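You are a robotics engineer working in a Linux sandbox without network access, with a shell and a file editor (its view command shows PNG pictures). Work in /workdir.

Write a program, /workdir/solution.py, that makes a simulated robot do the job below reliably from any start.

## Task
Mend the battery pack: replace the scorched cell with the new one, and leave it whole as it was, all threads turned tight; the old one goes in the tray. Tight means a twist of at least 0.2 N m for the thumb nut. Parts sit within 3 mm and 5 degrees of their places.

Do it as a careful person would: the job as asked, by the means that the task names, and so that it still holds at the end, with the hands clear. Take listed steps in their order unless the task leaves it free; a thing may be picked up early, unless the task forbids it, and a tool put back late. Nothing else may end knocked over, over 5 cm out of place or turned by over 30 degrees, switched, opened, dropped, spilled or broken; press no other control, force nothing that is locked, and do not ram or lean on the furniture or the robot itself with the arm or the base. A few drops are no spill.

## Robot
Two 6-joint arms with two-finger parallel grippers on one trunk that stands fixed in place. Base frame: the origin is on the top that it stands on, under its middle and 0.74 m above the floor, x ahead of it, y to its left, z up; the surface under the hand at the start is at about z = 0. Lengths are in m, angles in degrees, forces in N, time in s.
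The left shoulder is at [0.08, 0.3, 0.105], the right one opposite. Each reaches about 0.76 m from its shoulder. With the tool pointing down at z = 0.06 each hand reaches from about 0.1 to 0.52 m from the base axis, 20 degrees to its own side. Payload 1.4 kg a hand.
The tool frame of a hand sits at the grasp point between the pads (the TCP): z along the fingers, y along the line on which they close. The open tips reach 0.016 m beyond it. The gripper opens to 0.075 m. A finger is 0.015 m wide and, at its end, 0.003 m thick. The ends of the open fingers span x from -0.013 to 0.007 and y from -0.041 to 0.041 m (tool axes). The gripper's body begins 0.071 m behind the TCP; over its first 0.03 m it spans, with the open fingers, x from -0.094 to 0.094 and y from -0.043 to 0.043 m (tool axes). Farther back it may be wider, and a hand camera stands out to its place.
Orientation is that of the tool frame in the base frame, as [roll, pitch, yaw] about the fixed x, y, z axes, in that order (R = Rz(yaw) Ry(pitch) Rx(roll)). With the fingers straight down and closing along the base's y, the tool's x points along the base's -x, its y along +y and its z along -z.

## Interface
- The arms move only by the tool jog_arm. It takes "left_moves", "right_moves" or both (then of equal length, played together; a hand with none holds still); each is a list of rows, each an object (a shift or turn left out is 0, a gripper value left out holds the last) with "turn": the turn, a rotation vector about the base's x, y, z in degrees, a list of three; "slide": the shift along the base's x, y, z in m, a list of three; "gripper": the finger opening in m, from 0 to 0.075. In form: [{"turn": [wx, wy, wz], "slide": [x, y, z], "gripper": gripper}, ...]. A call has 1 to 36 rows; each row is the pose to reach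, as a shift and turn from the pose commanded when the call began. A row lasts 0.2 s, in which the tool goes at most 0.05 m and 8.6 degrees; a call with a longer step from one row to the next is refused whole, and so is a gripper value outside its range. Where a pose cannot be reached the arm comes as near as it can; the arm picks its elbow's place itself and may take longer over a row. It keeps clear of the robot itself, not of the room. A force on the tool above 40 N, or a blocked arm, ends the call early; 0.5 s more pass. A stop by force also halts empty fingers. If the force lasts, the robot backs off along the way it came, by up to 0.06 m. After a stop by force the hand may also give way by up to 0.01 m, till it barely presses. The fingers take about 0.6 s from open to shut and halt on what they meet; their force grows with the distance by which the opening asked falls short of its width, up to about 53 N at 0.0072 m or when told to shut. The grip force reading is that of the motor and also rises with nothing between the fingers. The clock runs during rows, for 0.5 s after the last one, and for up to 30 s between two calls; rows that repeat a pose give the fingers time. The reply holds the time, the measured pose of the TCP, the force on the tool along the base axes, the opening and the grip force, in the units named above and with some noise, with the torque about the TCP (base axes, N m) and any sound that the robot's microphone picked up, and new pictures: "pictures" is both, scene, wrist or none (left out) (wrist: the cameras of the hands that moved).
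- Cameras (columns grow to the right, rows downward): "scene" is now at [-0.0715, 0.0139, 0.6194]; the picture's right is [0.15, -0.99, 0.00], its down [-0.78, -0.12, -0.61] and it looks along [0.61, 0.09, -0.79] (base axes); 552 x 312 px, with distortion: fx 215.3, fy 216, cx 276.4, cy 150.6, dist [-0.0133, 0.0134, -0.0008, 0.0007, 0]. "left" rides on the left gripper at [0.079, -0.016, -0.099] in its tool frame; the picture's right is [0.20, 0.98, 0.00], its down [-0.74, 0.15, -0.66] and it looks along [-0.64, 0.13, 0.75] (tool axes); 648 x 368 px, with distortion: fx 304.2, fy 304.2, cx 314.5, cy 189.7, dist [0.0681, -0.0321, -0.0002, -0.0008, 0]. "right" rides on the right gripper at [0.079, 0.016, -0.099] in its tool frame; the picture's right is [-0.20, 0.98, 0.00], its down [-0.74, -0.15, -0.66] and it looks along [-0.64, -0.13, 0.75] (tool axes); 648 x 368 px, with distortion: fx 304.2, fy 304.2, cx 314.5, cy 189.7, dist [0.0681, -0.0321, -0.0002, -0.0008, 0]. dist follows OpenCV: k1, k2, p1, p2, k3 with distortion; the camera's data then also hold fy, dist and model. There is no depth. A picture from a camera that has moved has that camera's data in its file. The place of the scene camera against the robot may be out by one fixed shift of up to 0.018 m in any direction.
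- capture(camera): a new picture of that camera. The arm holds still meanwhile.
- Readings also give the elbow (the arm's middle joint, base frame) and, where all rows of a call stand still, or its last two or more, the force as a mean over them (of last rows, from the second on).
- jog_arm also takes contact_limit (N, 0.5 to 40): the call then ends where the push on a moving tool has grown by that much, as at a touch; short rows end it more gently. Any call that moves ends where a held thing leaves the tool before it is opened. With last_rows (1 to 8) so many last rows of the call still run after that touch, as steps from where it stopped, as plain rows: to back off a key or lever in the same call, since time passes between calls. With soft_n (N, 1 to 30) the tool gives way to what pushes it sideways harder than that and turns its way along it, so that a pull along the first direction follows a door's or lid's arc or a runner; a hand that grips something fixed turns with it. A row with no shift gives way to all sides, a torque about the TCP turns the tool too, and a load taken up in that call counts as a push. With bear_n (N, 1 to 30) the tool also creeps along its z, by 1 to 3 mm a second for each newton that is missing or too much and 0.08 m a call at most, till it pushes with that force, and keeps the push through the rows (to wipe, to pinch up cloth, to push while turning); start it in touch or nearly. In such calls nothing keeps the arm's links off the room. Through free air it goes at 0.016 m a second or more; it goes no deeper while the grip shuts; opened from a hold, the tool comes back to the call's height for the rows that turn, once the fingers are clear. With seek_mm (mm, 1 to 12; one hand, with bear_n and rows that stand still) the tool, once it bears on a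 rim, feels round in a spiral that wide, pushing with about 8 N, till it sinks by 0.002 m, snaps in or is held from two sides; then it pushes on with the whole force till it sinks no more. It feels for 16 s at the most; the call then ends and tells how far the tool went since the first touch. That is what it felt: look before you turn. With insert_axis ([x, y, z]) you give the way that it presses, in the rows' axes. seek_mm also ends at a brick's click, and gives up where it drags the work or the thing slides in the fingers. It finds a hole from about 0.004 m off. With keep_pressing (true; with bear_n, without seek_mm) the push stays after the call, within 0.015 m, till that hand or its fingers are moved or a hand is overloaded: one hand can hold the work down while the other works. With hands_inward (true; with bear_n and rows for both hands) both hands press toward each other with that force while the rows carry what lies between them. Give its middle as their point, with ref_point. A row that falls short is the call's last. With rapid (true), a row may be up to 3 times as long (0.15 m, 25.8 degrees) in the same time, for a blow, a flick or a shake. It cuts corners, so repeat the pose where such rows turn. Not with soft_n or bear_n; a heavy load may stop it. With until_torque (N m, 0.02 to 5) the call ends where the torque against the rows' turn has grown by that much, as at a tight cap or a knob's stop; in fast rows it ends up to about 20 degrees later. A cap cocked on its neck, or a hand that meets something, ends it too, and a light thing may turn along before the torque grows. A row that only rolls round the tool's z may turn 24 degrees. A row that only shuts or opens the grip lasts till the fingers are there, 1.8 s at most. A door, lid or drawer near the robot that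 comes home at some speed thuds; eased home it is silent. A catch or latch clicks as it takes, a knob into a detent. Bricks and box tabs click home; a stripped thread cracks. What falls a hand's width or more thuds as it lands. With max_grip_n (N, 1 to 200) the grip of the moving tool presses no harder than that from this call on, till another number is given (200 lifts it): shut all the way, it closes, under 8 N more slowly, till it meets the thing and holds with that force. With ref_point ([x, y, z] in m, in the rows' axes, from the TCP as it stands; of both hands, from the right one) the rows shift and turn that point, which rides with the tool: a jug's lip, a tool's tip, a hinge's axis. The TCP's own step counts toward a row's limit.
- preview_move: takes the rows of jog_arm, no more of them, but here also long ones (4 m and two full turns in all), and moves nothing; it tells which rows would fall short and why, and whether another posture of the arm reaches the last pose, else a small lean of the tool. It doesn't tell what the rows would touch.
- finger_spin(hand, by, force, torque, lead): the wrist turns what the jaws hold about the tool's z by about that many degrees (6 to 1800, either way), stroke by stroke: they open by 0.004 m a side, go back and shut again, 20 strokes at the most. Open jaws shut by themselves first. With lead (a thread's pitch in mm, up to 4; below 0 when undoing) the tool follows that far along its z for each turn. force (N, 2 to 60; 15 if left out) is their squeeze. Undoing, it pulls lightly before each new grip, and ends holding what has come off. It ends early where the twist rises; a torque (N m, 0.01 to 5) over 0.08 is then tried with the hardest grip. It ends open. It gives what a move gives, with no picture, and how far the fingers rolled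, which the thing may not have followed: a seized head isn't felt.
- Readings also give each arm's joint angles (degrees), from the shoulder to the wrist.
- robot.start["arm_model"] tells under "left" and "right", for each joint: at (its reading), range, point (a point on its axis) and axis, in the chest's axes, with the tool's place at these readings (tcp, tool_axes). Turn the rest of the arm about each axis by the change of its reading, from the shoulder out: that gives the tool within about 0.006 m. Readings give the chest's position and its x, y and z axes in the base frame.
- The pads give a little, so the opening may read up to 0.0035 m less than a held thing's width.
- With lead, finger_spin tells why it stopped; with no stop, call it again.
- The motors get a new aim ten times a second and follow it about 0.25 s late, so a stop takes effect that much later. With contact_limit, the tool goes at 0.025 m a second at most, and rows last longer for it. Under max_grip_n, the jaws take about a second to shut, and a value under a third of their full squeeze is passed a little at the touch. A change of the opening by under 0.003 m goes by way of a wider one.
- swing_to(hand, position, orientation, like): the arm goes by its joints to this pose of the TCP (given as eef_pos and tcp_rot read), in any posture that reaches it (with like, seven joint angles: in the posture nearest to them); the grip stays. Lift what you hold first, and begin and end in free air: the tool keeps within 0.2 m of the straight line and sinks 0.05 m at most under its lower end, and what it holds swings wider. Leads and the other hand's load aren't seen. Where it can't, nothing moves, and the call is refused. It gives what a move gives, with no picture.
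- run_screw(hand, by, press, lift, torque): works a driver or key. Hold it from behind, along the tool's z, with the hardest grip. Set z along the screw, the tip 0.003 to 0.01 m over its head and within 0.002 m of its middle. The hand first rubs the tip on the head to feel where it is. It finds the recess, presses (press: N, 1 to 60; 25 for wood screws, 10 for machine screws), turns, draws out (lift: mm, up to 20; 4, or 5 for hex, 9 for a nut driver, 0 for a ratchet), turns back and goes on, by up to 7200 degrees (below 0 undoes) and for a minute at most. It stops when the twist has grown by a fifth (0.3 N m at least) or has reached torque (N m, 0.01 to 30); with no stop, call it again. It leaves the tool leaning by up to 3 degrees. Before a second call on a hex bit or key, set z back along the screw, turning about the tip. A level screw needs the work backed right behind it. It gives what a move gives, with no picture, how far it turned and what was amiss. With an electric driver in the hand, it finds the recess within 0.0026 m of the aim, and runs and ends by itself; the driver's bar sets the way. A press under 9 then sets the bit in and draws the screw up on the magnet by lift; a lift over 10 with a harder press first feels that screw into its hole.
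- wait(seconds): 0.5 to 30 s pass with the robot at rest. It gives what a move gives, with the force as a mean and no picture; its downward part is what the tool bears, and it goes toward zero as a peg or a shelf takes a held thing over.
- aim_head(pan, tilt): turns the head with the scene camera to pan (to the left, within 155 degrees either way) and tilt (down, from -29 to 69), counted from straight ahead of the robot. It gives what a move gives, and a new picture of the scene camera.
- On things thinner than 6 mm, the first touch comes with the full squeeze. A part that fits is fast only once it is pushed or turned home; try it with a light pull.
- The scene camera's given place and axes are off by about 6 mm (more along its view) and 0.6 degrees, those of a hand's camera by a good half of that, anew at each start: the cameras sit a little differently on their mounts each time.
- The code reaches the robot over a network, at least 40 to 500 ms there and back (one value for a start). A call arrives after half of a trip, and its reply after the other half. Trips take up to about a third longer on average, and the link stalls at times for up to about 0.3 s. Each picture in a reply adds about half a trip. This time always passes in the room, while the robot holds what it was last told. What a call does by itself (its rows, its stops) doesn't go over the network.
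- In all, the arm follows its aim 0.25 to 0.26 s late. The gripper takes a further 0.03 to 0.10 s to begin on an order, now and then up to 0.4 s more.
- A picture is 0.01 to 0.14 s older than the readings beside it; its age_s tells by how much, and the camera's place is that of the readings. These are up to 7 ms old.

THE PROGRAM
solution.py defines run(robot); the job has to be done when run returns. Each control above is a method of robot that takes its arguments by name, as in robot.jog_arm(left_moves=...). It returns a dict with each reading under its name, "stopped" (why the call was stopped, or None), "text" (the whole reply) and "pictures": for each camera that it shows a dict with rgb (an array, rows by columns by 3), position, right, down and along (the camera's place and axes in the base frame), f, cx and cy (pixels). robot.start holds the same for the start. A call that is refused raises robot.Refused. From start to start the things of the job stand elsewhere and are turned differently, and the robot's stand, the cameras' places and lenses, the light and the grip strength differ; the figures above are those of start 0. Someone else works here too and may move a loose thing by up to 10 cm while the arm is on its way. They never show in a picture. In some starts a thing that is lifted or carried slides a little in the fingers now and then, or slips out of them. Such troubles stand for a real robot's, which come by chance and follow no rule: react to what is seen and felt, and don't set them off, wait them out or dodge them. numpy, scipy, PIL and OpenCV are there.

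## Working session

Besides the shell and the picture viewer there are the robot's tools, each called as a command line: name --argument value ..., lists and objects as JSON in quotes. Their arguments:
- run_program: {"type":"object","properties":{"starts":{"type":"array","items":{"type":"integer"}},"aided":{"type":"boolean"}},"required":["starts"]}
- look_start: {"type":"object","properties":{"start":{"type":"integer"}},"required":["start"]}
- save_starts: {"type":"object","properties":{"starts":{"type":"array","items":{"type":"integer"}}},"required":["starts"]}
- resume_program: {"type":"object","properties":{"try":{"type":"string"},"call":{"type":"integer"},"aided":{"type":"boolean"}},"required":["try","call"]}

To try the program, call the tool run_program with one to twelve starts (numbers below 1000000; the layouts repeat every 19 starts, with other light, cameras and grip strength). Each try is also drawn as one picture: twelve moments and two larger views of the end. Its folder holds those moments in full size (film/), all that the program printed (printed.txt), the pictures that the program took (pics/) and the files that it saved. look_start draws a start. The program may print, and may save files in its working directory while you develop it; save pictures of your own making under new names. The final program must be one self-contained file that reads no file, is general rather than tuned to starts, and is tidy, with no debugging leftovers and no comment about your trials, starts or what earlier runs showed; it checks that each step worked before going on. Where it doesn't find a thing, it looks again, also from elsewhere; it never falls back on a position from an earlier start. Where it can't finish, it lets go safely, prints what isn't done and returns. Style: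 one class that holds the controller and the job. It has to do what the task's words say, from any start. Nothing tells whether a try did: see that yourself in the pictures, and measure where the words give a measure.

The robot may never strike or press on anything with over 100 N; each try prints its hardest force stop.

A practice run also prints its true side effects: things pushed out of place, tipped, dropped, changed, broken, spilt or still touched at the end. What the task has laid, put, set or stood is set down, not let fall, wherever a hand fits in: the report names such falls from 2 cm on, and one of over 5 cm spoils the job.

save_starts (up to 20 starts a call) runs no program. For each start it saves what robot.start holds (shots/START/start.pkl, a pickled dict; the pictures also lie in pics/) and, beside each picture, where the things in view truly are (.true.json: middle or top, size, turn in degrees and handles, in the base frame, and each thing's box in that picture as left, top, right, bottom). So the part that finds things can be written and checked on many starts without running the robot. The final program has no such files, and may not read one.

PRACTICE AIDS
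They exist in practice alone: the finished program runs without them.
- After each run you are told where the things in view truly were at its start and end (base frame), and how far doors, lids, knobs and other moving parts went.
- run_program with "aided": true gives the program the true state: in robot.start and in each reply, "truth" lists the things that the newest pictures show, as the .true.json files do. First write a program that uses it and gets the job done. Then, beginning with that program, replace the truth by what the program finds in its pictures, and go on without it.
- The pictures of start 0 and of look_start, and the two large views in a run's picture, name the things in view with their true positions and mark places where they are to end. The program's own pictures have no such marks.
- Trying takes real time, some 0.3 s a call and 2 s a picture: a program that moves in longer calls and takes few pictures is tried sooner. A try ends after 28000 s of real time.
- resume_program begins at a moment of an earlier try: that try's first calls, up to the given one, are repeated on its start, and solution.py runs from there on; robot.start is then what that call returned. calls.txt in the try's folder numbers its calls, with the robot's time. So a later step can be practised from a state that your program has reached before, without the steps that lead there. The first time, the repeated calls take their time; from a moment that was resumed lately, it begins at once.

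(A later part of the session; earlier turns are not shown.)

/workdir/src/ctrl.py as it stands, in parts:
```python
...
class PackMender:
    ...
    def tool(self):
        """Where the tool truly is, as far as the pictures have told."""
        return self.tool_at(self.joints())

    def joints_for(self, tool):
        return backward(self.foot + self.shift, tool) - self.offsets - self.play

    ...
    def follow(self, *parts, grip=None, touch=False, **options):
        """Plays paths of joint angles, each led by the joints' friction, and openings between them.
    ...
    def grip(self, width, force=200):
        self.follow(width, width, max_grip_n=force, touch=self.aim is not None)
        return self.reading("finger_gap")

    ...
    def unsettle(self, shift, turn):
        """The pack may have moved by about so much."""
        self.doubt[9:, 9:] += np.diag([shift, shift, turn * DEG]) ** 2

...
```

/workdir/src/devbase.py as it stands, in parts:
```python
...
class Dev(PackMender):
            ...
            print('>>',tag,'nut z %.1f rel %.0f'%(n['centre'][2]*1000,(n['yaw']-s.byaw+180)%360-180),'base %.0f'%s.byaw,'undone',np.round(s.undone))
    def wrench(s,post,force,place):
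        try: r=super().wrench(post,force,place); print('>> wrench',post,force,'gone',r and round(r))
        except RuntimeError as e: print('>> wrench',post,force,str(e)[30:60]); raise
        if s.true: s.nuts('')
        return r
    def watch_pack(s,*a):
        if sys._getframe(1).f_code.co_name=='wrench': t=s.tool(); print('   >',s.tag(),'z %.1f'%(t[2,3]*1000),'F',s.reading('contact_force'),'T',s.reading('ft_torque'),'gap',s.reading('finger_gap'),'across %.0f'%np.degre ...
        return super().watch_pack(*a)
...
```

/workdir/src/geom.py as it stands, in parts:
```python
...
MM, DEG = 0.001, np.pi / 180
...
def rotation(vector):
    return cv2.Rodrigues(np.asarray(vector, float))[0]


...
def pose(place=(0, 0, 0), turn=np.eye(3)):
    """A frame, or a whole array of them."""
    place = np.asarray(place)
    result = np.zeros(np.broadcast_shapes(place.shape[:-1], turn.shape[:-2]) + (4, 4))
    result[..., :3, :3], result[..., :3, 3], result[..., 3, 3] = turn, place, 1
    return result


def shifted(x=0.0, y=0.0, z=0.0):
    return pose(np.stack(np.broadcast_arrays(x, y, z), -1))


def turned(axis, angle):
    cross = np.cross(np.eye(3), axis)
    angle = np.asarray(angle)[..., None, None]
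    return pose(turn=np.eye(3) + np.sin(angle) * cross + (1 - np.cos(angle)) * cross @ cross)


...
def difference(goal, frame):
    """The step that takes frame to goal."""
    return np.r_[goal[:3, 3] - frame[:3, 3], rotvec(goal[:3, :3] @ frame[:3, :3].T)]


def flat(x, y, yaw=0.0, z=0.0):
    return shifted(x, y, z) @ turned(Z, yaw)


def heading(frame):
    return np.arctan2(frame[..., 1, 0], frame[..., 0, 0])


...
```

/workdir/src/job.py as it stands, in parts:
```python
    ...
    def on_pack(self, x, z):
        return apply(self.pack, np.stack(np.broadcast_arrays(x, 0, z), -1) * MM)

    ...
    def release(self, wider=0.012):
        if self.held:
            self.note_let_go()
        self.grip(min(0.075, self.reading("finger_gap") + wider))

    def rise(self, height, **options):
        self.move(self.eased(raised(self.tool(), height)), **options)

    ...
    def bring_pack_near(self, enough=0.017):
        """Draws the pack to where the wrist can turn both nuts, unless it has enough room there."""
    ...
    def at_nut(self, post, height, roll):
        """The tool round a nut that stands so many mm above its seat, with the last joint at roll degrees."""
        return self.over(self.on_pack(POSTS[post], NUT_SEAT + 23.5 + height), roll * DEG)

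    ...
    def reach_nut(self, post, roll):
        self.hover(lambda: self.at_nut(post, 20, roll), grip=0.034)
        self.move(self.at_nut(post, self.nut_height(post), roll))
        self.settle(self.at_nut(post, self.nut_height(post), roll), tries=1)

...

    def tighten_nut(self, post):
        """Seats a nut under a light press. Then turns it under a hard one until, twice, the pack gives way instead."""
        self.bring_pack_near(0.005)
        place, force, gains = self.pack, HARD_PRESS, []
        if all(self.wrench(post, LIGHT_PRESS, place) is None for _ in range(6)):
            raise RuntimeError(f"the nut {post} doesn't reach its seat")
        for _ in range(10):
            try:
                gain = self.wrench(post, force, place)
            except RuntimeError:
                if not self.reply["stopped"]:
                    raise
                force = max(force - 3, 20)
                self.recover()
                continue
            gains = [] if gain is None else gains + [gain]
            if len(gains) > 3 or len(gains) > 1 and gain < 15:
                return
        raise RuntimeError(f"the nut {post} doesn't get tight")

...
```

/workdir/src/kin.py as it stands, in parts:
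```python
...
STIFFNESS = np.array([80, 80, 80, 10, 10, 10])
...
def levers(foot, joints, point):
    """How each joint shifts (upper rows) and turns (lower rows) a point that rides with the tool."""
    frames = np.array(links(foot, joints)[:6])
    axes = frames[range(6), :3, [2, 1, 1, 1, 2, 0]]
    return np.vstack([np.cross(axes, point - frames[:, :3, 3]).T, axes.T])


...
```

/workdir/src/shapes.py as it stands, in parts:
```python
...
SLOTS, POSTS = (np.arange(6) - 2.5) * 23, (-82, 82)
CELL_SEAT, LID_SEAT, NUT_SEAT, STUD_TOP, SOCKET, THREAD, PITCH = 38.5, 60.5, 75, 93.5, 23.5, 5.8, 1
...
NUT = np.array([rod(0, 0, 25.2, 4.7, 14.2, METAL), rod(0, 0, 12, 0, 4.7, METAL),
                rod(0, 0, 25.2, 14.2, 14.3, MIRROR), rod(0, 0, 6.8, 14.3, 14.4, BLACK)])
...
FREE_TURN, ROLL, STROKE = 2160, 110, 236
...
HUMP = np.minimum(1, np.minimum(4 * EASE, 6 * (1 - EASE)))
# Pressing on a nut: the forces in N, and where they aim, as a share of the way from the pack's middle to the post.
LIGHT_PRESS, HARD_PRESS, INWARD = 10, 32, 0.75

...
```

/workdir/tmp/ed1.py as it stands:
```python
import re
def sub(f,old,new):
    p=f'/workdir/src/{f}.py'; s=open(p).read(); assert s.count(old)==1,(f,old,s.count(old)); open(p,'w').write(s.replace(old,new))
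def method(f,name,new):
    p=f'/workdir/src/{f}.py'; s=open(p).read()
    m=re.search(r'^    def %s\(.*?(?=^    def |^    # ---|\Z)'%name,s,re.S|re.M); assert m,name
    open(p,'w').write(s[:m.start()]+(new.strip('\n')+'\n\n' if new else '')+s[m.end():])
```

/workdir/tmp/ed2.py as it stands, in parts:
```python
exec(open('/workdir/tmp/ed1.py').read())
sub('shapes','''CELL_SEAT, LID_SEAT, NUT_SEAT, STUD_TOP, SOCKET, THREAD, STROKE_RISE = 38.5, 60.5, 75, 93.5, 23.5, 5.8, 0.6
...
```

```bash
cd /workdir
python3 - <<'E'
exec(open('/workdir/tmp/ed1.py').read())
method('job','wrench','''    def braced(self, post, tool):
        """The joints' aim with which the tool, at a frame round a nut, presses the pack to the bench through it.

        As far as the fingers close along the pack, they also bear toward its far end, whose friction counts most.
        """
        end, along = np.sign(POSTS[post]), tool[:3, 0] @ self.pack[:3, 1]
        force = self.pack[:3, :3] @ (BRACING * [end * along ** 2, end * along ** 2, 1])
        tilt = -end * along * X
        joints = self.joints_for(tool @ shifted(z=13 * MM) @ pose(turn=rotation(TILT * tilt)) @ shifted(z=-13 * MM))
        arms = levers(self.foot + self.shift, joints + self.offsets, self.on_pack(POSTS[post], NUT_SEAT + 10))
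        return joints + np.r_[force, tool[:3, :3] @ tilt * TILTING] @ arms / STIFFNESS

    def wrench(self, post, roll, pieces, place):
        """From a roll of the wrist on, turns a braced nut to the right by so many times 30 degrees.

        It ends where the camera sees the pack slide along: the nut then resists with more than the bench's
        friction, and the pack is turned back by it, toward a place. Gives the degrees that the pack slid.
        """
        def play(path):
            if not self.follow(path, touch=True):
                raise RuntimeError(f"the hand was stopped at a nut ({self.reply['stopped']})")

        self.reach_nut(post, roll)
        tools = self.at_nut(post, 0.5, roll) @ turned(Z, np.arange(-2, 6 * pieces + 1) * 5 * DEG)
        free, braced = self.joints_for(tools), np.array([self.braced(post, tool) for tool in tools])
        if abs(self.grip(0) + 0.0015 - 2 * NUT[0, 2]) > 0.004:
            raise RuntimeError(f"the fingers missed the nut {post}")
        play(np.linspace(free[2], braced[2], 8)[1:])
        for now in range(8, len(tools), 6):
            play(braced[now - 5:now + 1])
            before = self.pack
            self.unsettle(0.006, 10)
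            if not self.watch_pack(0.04):
                raise RuntimeError("the pack can't be made out from the nut")
            slid = difference(before, self.pack)[5] / DEG
            if slid > 8:
                break
        play(np.linspace(braced[now], free[now], 6)[1:])
        back = round(difference(place, self.pack)[5] / DEG / 5) + 1
        if slid > 8 and back > 0:
            play(free[:now][::-1][:back])
            self.pack = flat(*before[:2, 3], heading(place))
            self.unsettle(0.006, 4)
        self.release(0.011)
        self.rise(0.02)
        return slid
''')
method('job','tighten_nut','''    def tighten_nut(self, post):
        """Turns a nut to its seat, and on, with the fingers along the pack, until the pack slides twice instead."""
        self.bring_pack_near(0.005)
        place, rolls, slides = self.pack, np.arange(12 - ROLL, ROLL - 26, 2), []
        if not any(self.wrench(post, rolls[0], 7, place) > 8 for _ in range(6)):
            raise RuntimeError(f"the nut {post} doesn't reach its seat")
        while len(slides) < 2 or min(slides[-2:]) < 15:
            if len(slides) == 10:
                raise RuntimeError(f"the nut {post} doesn't get tight")
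            midway = self.at_nut(post, 0, rolls) @ turned(Z, 15 * DEG)
            slides.append(self.wrench(post, rolls[np.abs(midway[:, :3, 1] @ self.pack[:3, 0]).argmax()], 1, place))
''')
s=open('src/shapes.py').read()
a=s.index('# Pressing on a nut'); b=s.index('\n',s.index('LIGHT_PRESS, HARD'))
s=s[:a]+'''# Bracing the pack through a nut at its +x end: the force in N, and the hand's tilt with its moment in N m.
BRACING, TILT, TILTING = np.array([-2, 1.3, -17]), 2 * DEG, 0.65'''+s[b:]
open('src/shapes.py','w').write(s)
sub('devbase','''    def wrench(s,post,force,place):
        try: r=super().wrench(post,force,place); print('>> wrench',post,force,'gone',r and round(r))
        except RuntimeError as e: print('>> wrench',post,force,str(e)[30:60]); raise
''','''    def wrench(s,post,roll,pieces,place):
        try: r=super().wrench(post,roll,pieces,place); print('>> wrench',post,roll,pieces,'slid',round(r))
        except RuntimeError as e: print('>> wrench',post,roll,str(e)[:70],'stop'); raise
''')
E
grep -n "poor" runs/030_start24/log.txt | head; grep -n "poor" runs/019_start24/log.txt | head -20; cat src/vision.py
```

```text
74:#66 t=153 r=296 pack poor 0.58 237 [-8.3 10.6 -3.8 -0.2  0.6 -8. ]
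89:#78 t=190 r=359 pack poor 0.24 94 [ 0.6  5.7 -3.1 -0.3  0.4 -3. ]
97:#82 t=202 r=383 pack poor 0.28 132 [-2.3  6.2 -1.6  0.4  0.5 -4.4]
247:#198 t=477 r=821 pack poor 0.10 76 [ 2.9  8.1 -0.8  0.3  0.1  0.4]
248:#198 t=477 r=828 pack poor 0.13 89 [   3.4    8.1   -1.5   -0.4    0.7 -179.1]
102:#98 t=294 r=582 pack poor 0.64 357 [-1.7 -0.  -0.2 -0.2 -0.   2. ]
105:#101 t=309 r=619 pack poor 0.62 353 [ 0.1 -0.6 -0.5 -0.  -0.2 -0.7]
108:#104 t=324 r=655 pack poor 0.63 353 [ 0.1  0.  -0.2 -0.5 -0.4 -0.1]
111:#107 t=338 r=684 pack poor 0.60 337 [-1.3 -0.1  0.1  0.2  0.2  0.9]
112:#108 t=338 r=693 pack poor 0.59 338 [-1.2 -0.1 -0.   0.2  0.1  0.9]
286:#271 t=832 r=1672 pack poor 0.26 150 [-1.3  4.6  0.3 -0.1 -0.1 -2.9]
287:#272 t=832 r=1689 pack poor 0.26 147 [-1.3  4.2  0.6 -0.2 -0.1 -2.9]
292:#276 t=848 r=1707 pack poor 0.24 116 [-2.6  6.2 -1.9  0.2  0.4 -4.7]
295:#278 t=858 r=1728 pack poor 0.20 168 [-19.3  24.7   2.7  -0.2  -0.4 -14.9]
296:#278 t=858 r=1736 pack poor 0.52 405 [-17.7  21.2   1.6   1.7   0.3 159.3]
297:#278 t=858 r=1783 pack poor 0.52 406 [-17.7  21.1   1.8   1.7   0.6 159.2]
310:#293 t=925 r=1903 pack poor 0.23 141 [ 5.4  4.5 -1.6  0.3 -0.1  0.2]
311:#294 t=925 r=1946 pack poor 0.22 136 [ 5.7  5.4 -2.1  0.4 -0.1  0.3]
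316:#298 t=942 r=1990 pack poor 0.20 108 [ 3.3  3.4 -1.  -0.   0.3  1.1]
318:#300 t=954 r=2027 pack poor 0.17 149 [ 2.4  5.4  1.  -0.4  0.1 -1.3]
319:#300 t=954 r=2062 pack poor 0.18 144 [ -2.8  25.   -2.1  -0.3  -1.4 165.6]
320:#300 t=954 r=2108 pack poor 0.53 405 [ -6.4  30.4   0.5   1.5   0.4 160. ]
359:#337 t=1079 r=2373 pack poor 0.57 477 [-4.6  3.9  0.9 -0.4  0.6 -0.5]
361:#339 t=1092 r=2429 pack poor 0.56 398 [  -3.2    4.9    1.    -0.6    0.7 -179.9]
364:#341 t=1111 r=2467 pack poor 0.59 496 [-5.8  1.8  0.2 -0.5  0.6 -0.6]


# ---------------------------------------------------------------- fitting shapes to pictures

def develop(picture, frame):
    """A picture freed of distortion and colour cast, with its camera's frame."""
    lens = np.array([[picture["f"], 0, picture["cx"]],
                     [0, picture.get("fy", picture["f"]), picture["cy"]], [0, 0, 1]])
    height, width = picture["rgb"].shape[:2]
    maps = cv2.initUndistortRectifyMap(lens, np.asarray(picture.get("dist", np.zeros(5)), float),
                                       None, lens, (width, height), cv2.CV_32FC1)
    rgb = cv2.remap(picture["rgb"].astype(np.float32), *maps, cv2.INTER_CUBIC).clip(0) + 8
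    seen = (maps[0] > 1) & (maps[0] < width - 2) & (maps[1] > 1) & (maps[1] < height - 2)
    pixels = rgb[::4, ::4][seen[::4, ::4]]
    light = pixels.mean(1)
    pixels = pixels[(light > np.percentile(light, 35)) & (np.ptp(pixels, axis=1) < 0.4 * light)]
    rgb /= np.median(pixels, axis=0)
    return Record(rgb=rgb, tone=tones(cv2.GaussianBlur(rgb, (0, 0), 0.7)), lens=lens, seen=seen,
                  frame=frame)


def tones(rgb):
    return np.log(np.stack([rgb.mean(-1), rgb[..., 0] / rgb[..., 1], rgb[..., 2] / rgb[..., 1]], -1))


def likeness(tone, paint):
    off = (tone - PAINT[paint]) / LEEWAY[paint]
    off[..., 0] *= np.where(off[..., 0] < 0, 0.7, 1)
    return np.exp(-0.5 * (off ** 2).sum(-1))


def project(view, points):
    local = apply(inverse(view.frame), points)
    depth = np.maximum(local[..., 2:], 0.005)
    return local[..., :2] / depth * np.diag(view.lens)[:2] + view.lens[:2, 2]


def rays(view, pixels):
    plane = (np.asarray(pixels) - view.lens[:2, 2]) / np.diag(view.lens)[:2]
    return np.concatenate([plane, np.ones_like(plane[..., :1])], -1) @ view.frame[:3, :3].T


def on_level(view, pixels, height):
    way = rays(view, pixels)
    return view.frame[:3, 3] + way * (height - view.frame[2, 3]) / np.minimum(way[..., 2:], -1e-3)


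def sample(image, pixels):
    grid = pixels.reshape(-1, 2).T[::-1]
    layers = image.reshape(*image.shape[:2], -1)
    values = [ndimage.map_coordinates(layers[..., k], grid, np.float32, order=1)
              for k in range(layers.shape[2])]
    return np.stack(values, -1).reshape(*pixels.shape[:-1], *image.shape[2:])


def visible(view, pixels):
    index = np.rint(pixels).astype(int)
    inside = index.clip(0, np.array(view.seen.shape[::-1]) - 1)
    return view.seen[inside[..., 1], inside[..., 0]] & (index == inside).all(-1)


def cast(view, bodies, pixels):
    """Depth, paint and body number of what the pixels would show of (shape, frame) bodies."""
    depth = np.full(len(pixels), 9.0)
    paint, owner = np.full(len(pixels), TABLE), np.full(len(pixels), -1)
    for number, (shape, frame) in enumerate(bodies):
        eye = apply(inverse(frame), view.frame[:3, 3])
        way = (rays(view, pixels) @ frame[:3, :3])[:, None] + 1e-12
        start = eye[:2] - shape[:, :2]
        sides = (np.stack([-shape[:, 2:4], shape[:, 2:4]]) - start)[:, None] / way[..., :2]
        enter, leave = sides.min(0).max(-1), sides.max(0).min(-1)
        square = (way[..., :2] ** 2).sum(-1)
        middle = -(way[..., :2] * start).sum(-1) / square
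        chord = middle ** 2 - ((start ** 2).sum(-1) - shape[:, 2] ** 2) / square
        half = np.where(chord > 0, np.sqrt(np.abs(chord)), -1)
        enter = np.where(shape[:, 7] > 0, middle - half, enter)
        leave = np.where(shape[:, 7] > 0, middle + half, leave)
        levels = (shape[:, 4:6].T - eye[2])[:, None] / way[..., 2]
        enter, leave = np.maximum(enter, levels.min(0)), np.minimum(leave, levels.max(0))
        enter = np.where((enter < leave) & (enter > 0), enter, 9.0)
        nearer = enter.min(1) < depth
        depth[nearer] = enter.min(1)[nearer]
        paint[nearer] = shape[enter.argmin(1), 6][nearer]
        owner[nearer] = number
    return depth, paint, owner


def outline(shape, eye, step):
    """Points on the edges of a shape, their directions and their solids, in the shape's frame."""
    points, ways, solids = [], [], []
    for number, (x, y, a, b, foot, top, _, is_round) in enumerate(shape):
        lines = []
        if is_round:
            angle = np.linspace(0, 2 * np.pi, max(10, int(2 * np.pi * a / step)), endpoint=False)
            ring = np.stack([np.cos(angle), np.sin(angle), 0 * angle], -1)
            for level in (foot, top):
                points.append(ring * a + [x, y, level])
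                ways.append(np.cross(Z, ring))
            offset = eye[:2] - [x, y]
            half = np.arccos(min(1, a / max(np.hypot(*offset), 1e-6)))
            corners = [(x + a * np.cos(t), y + a * np.sin(t))
                       for t in np.arctan2(offset[1], offset[0]) + np.array([-half, half])]
        else:
            corners = [(x - a, y - b), (x + a, y - b), (x + a, y + b), (x - a, y + b)]
            lines = [((*corners[k - 1], level), (*corners[k], level))
                     for k in range(4) for level in ((top,) if top - foot < MM else (foot, top))]
        for begin, end in np.array(lines + [((*c, foot), (*c, top)) for c in corners]):
            length = np.linalg.norm(end - begin)
            margin = min(2 * MM, length / 4)
            along = np.linspace(margin, length - margin, int(length / step))
            points.append(begin + along[:, None] * (end - begin) / length)
            ways.append(np.tile((end - begin) / length, (len(along), 1)))
        solids += [number] * (sum(map(len, points)) - len(solids))
    return np.vstack(points), np.vstack(ways), np.array(solids)


def normals(view, points, ways):
    pixels = project(view, points)
    along = project(view, points + ways * 1e-4) - pixels
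    along /= np.linalg.norm(along, axis=1, keepdims=True) + 1e-12
    return pixels, along[:, ::-1] * [1, -1]


def borders(view, shape, frame, others):
    """The visible borders between two paints: points, directions and the paints at both sides."""
    eye = apply(inverse(frame), view.frame[:3, 3])
    step = 3.5 * np.linalg.norm(eye - [0, 0, shape[:, 5].max()]) / view.lens[0, 0]
    points, ways, solids = outline(shape, eye, step)
    pixels, across = normals(view, apply(frame, points), ways @ frame[:3, :3].T)
    keep = visible(view, pixels + 3 * across) & visible(view, pixels - 3 * across)
    points, ways, solids, pixels, across = (a[keep] for a in (points, ways, solids, pixels, across))
    probes = pixels + np.array([-2.5, -0.3, 0.3, 2.5])[:, None, None] * across
    depth, paint, owner = (a.reshape(4, -1) for a in
                           cast(view, [(shape, frame)] + list(others), probes.reshape(-1, 2)))
    own = apply(inverse(view.frame) @ frame, points)[:, 2]
    touch = (np.abs(depth - own) < 0.025 * own) & (paint == shape[solids, 6]) & (owner == 0)
    keep = ((touch[1] | touch[2]) & (depth[1:3].min(0) > 0.975 * own) & (paint[1] != paint[2])
            & (paint[0] == paint[1]) & (paint[2] == paint[3]))
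    return Record(points=points[keep], ways=ways[keep], paints=paint[1:3, keep], solids=solids[keep])


def match(view, pixels, across, paints, reach):
    """Per border point: how far off the likeliest edge lies, in pixels, and how sure that is."""
    offsets = np.arange(-reach - 3, reach + 4.0)
    line = pixels[:, None] + offsets[:, None] * across[:, None]
    along = (across[:, ::-1] * [1, -1])[:, None]
    profile = sum(sample(view.rgb, line + k * along) for k in (-1, 0, 1)) / 3 + 1e-3
    tone = tones(profile)
    colour = np.exp(np.stack([PAINT[:, 1], 0 * PAINT[:, 1], PAINT[:, 2]], -1))
    colour *= (np.exp(PAINT[:, 0]) / colour.mean(1))[:, None]
    change = colour[paints[1]] - colour[paints[0]]
    change[np.isin(paints, (TABLE, METAL, MIRROR)).all(0)] = 1
    change /= np.linalg.norm(change, axis=1, keepdims=True)
    rise, lighter = profile[:, 4:-2] - profile[:, 2:-4], change.mean(1, keepdims=True)
    shading = rise.sum(-1) * lighter
    telling = np.abs(np.diff(PAINT[paints, 0], axis=0)).T > 0.65
    slope = (rise * (change - lighter)[:, None]).sum(-1) + np.where(telling, shading, np.abs(shading))
    peak = np.zeros(slope.shape, bool)
    peak[:, 1:-1] = (slope[:, 1:-1] >= slope[:, :-2]) & (slope[:, 1:-1] > slope[:, 2:])
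    strength = (np.maximum(slope, 0) / (0.3 + 0.7 * profile[:, 3:-3].mean(-1).clip(0, 1))) ** 2
    sides = (likeness(tone[:, 1:-5], paints[0][:, None]) + 0.05) \
        * (likeness(tone[:, 5:-1], paints[1][:, None]) + 0.05)
    clear = visible(view, line[:, 1:-5]) & visible(view, line[:, 5:-1])
    score = peak * clear * strength / (strength + 0.12 ** 2) * sides ** 0.5
    best = (score * np.exp(-0.7 * (offsets[3:-3] / reach) ** 2)).argmax(1).clip(1, 2 * reach - 1)
    row = np.arange(len(best))
    before, at, after = (slope[row, best + k] for k in (-1, 0, 1))
    fine = (0.5 * (before - after) / np.minimum(before - 2 * at + after, -1e-6)).clip(-0.5, 0.5)
    return best - reach + fine, score[row, best]


def fit(view, shape, guess, doubt, others=(), reaches=(9, 6, 4, 3, 2), start=None, edges=None):
    """Moves a shape from a guess, as far as the doubt allows, till its edges meet the picture's."""
    frame = guess if start is None else start
    belief = np.diag(doubt ** -2.0) if doubt.ndim == 1 else np.linalg.inv(doubt)
    result = Record(frame=frame, support=0.0, count=0, certainty=np.zeros((6, 6)))
    for reach in reaches:
        found = edges or borders(view, shape, frame, others)
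        if len(found.points) < 8:
            break
        pixels, across = normals(view, apply(frame, found.points), found.ways @ frame[:3, :3].T)
        offset, sure = match(view, pixels, across, found.paints, reach)
        goal = pixels + offset[:, None] * across
        for tolerance in (1.5, 1.0, 0.7, 0.6):
            now = project(view, apply(frame, found.points))
            miss = ((goal - now) * across).sum(1)
            slopes = np.stack([((project(view, apply(nudged(frame, 1e-5 * e), found.points)) - now)
                                * across).sum(1) / 1e-5 for e in np.eye(6)], 1)
            weight = sure * (1 - (miss / (tolerance * reach + 0.3)).clip(-1, 1) ** 2) ** 2 \
                / (0.4 * reach + 0.4) ** 2
            certainty = slopes.T @ (weight[:, None] * slopes)
            frame = nudged(frame, np.linalg.solve(
                certainty + belief, slopes.T @ (weight * miss) + belief @ difference(guess, frame)))
        good = (sure > 0.15) & (np.abs(miss) < 1)
        result = Record(frame=frame, support=good.mean(), count=good.sum(), certainty=certainty,
                        edges=found, goal=goal, across=across, sure=sure, miss=miss)
    return result


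def best_of(fits, enough):
    """The first of these fits that has enough support, or else the one that has most."""
    best = None
    for found in fits:
        best = found if best is None or found.support > best.support else best
        if best.support > enough:
            break
    return best


def best_fit(view, shape, guess, doubt, others):
    """The best of fits begun along the line of sight, where shadows and reflections mislead."""
    away = (guess[:3, 3] - view.frame[:3, 3]) * [1, 1, 0]
    return best_of((fit(view, shape, shifted(*step * away) @ guess, doubt, others, reaches=(7, 5, 3, 2))
                    for step in np.array([0, 6, 12, -6, 18]) * MM / np.linalg.norm(away)), 0.85)


def grain(view):
    """Per pixel: how much lighter it is than its surroundings, and the edge in it as a doubled direction."""
    light = view.tone[..., 0]
    steep = sum(ndimage.gaussian_filter(light, 1.0, order) * unit for order, unit in (((0, 1), 1), ((1, 0), 1j)))
    edge = steep ** 2 / (np.abs(steep) ** 2 + 0.015 ** 2)
    spot = (light - cv2.GaussianBlur(light, (0, 0), 12)).clip(-0.4, 0) * 2.5
    return cv2.GaussianBlur(np.dstack([spot, edge.real, edge.imag]), (0, 0), 0.8)


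def template(view, shape, frame, others):
    """Points on a shape and round it, evenly shared among the paints, with the look they should have."""
    corners = project(view, apply(frame, skin(shape))).clip(-200, 850)
    step = max(1, np.ptp(corners, axis=0).prod() ** 0.5 / 40)
    low, high = corners.min(0) - 3 * step, corners.max(0) + 3 * step
    pixels = np.stack(np.meshgrid(*(np.arange(a, b, step) for a, b in zip(low, high))), -1)
    depth, paint, owner = (a.reshape(pixels.shape[:2])
                           for a in cast(view, [(shape, frame), *others], pixels.reshape(-1, 2)))
    depth = np.where(owner < 0, ndimage.minimum_filter(np.where(owner == 0, depth, 9), 7), depth)
    points = view.frame[:3, 3] + rays(view, pixels) * depth[..., None]
    groups = [np.random.default_rng(0).permutation(points[(paint == p) & (owner <= 0) & (depth < 9)])[:60]
              for p in range(len(PAINT))]
    if shape[0, 6] != METAL:
        return np.vstack(groups), np.repeat(PAINT * HUES, list(map(len, groups)), axis=0)
    rims = borders(view, shape, frame, others)
    edge = (normals(view, apply(frame, rims.points), rims.ways @ frame[:3, :3].T)[1] @ [1, 1j]) ** 2
    plain = np.vstack([groups[TABLE][:30], groups[MIRROR][:30]])
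    return (np.vstack([plain, groups[BLACK], apply(frame, rims.points)]),
            np.vstack([0 * plain, 0 * groups[BLACK] - X, np.stack([0 * edge.real, edge.real, edge.imag], -1)]))


def search(view, shape, guess, span, turns=(0,), others=()):
    """The place on the level near a guess where the shape matches best, and that match, up to 1."""
    best, place = 0.0, guess
    size = np.linalg.norm(guess[:3, 3] - view.frame[:3, 3]) / view.lens[0, 0]
    image = grain(view) if shape[0, 6] == METAL else view.tone * HUES
    image = np.pad(np.dstack([image, np.ones(view.seen.shape)]) * view.seen[..., None],
                   ((1, 1), (1, 1), (0, 0))).astype(np.float32)
    for turn in turns:
        frame = nudged(guess, np.r_[0, 0, 0, Z * turn])
        points, wanted = template(view, shape, frame, others)
        if len(points) < 20:
            continue
        wanted[:, 0] -= wanted[:, 0].mean()
        centre = np.zeros(3)
        coarse = max(3 * size, span / 16)
        for reach, step in ((span, coarse), (0.7 * coarse, coarse / 3)):
            axis = np.arange(-np.ceil(reach / step), np.ceil(reach / step) + 1) * step
            shifts = centre + np.stack(combine(axis, axis, [0]), -1)
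            at = (project(view, points + shifts[:, None]) + 1.5).clip(0, np.array(image.shape[1::-1]) - 1)
            values = image[at[..., 1].astype(int), at[..., 0].astype(int)]
            got, seen = values[..., :-1], values[..., -1]
            got[..., 0] -= seen * (got[..., 0].sum(1) / (seen.sum(1) + 1e-6))[:, None]
            score = 2 * (got * wanted).sum((1, 2)) / ((got ** 2).sum((1, 2))
                                                      + (0.4 + 0.6 * seen) @ (wanted ** 2).sum(1) + 1e-6)
            centre = shifts[score.argmax()]
        if score.max() > best:
            best, place = score.max(), nudged(frame, np.r_[centre, 0, 0, 0])
    return place, best


def scan(view, shape, paint, rests):
    """The best match in the whole picture, in each way of resting, tried at blobs of a paint or holes in metal."""
    height = rests[0][2, 3] + shape[shape[:, 6] == paint][0, 4:6].mean() * rests[0][2, 2]
    ground = on_level(view, np.dstack(np.indices(view.seen.shape)[::-1]), height)
    near = view.seen & (ground[..., 0] > 0) & (np.hypot(ground[..., 0], ground[..., 1]) < 0.8)
    if paint == METAL:
        around = ndimage.grey_closing(view.tone, (13, 13, 1))
        blobs, blur, count = (around - view.tone)[..., 0] * likeness(around, METAL), 2.5, 12
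    else:
        size = np.linalg.norm(np.median(ground[near], axis=0) - view.frame[:3, 3]) / view.lens[0, 0]
        blobs, blur, count = likeness(view.tone, paint), max(1.5, 0.7 * bounds(shape)[0, 3] / size), 5
    blobs = cv2.GaussianBlur(near * blobs, (0, 0), blur)
    peaks = np.argwhere((blobs == ndimage.maximum_filter(blobs, 15)) & (blobs > 1.5 / count * blobs.max()))
    found = [(shifted(0.3) @ rests[0], 0.0)]
    for row, column in sorted(peaks, key=lambda peak: -blobs[tuple(peak)])[:count]:
        for rest in rests:
            turns = [0] if shape[:, 7].all() and abs(rest[2, 2]) > 0.9 else np.arange(0, 360, 15) * DEG
            guess = shifted(*ground[row, column, :2]) @ rest
            found.append(search(view, shape, guess, 0.02 + 0.6 * bounds(shape)[0, 2], turns))
    place, score = max(found, key=lambda match: match[1])
    return search(view, shape, place, 0.012, np.arange(-9, 10, 3) * DEG) if score else found[0]


def hide(view, points, margin=1, grey=False):
    """Masks out the part of a picture that these points enclose, or only what is grey in it."""
    hull = cv2.convexHull(np.rint(project(view, points).clip(-5000, 5000)).astype(np.int32))
    hidden = cv2.fillConvexPoly(np.zeros(view.seen.shape, np.uint8), hull, 1)
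    hidden = cv2.dilate(hidden, np.ones((2 * margin + 1,) * 2)) > 0
    view.seen = view.seen & ~(hidden & (np.abs(view.tone[..., 1:]).sum(-1) < (0.2 if grey else 9)))


def cover(view, shape, frame):
    hide(view, apply(frame, outline(shape, Z, 0.008)[0]))


def camera_frame(picture):
    axes = np.stack([picture["right"], picture["down"], picture["along"]], 1)
    return pose(picture["position"], Rotation.from_matrix(axes).as_matrix())
```

```bash
cd /workdir; wc -l src/*.py; ls tmp | head -100
```

```text
  302 src/ctrl.py
   84 src/devbase.py
   79 src/geom.py
  752 src/job.py
   65 src/kin.py
   21 src/model.py
  115 src/shapes.py
  314 src/vision.py
 1732 total
a.txt
a40.py
a41.py
allfake.sh
b.txt
base.py
cases.py
d16.pkl
dbg.py
dev.py
devbase4.py
e1.py
e10.py
e11.py
e12.py
e13.py
e14.py
e15.py
e16.py
e17.py
e18.py
e19.py
e2.py
e3.py
e4.py
e5.py
e6.py
e7.py
e8.py
e9.py
ed1.py
ed2.py
ed3.py
fake.py
fk
kin.py
lay.py
m.png
m2.png
m3.png
map.py
mk.py
mont.py
o1.txt
o2.txt
scenes0.png
scenes1.png
show18.sh
src_old
src_old2
src_old3
src_old4
t1.py
t10.py
t11.py
t12.py
t13.py
t14.py
t2.py
t20.py
t21.py
t22.py
t23.py
t24.py
t3.py
t30.py
t31.py
t32.py
t33.py
t4.py
t5.py
t6.py
t7.py
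t8.py
t9.py
tab.py
top.py
tri.py
v1.py
vision_old.py
```

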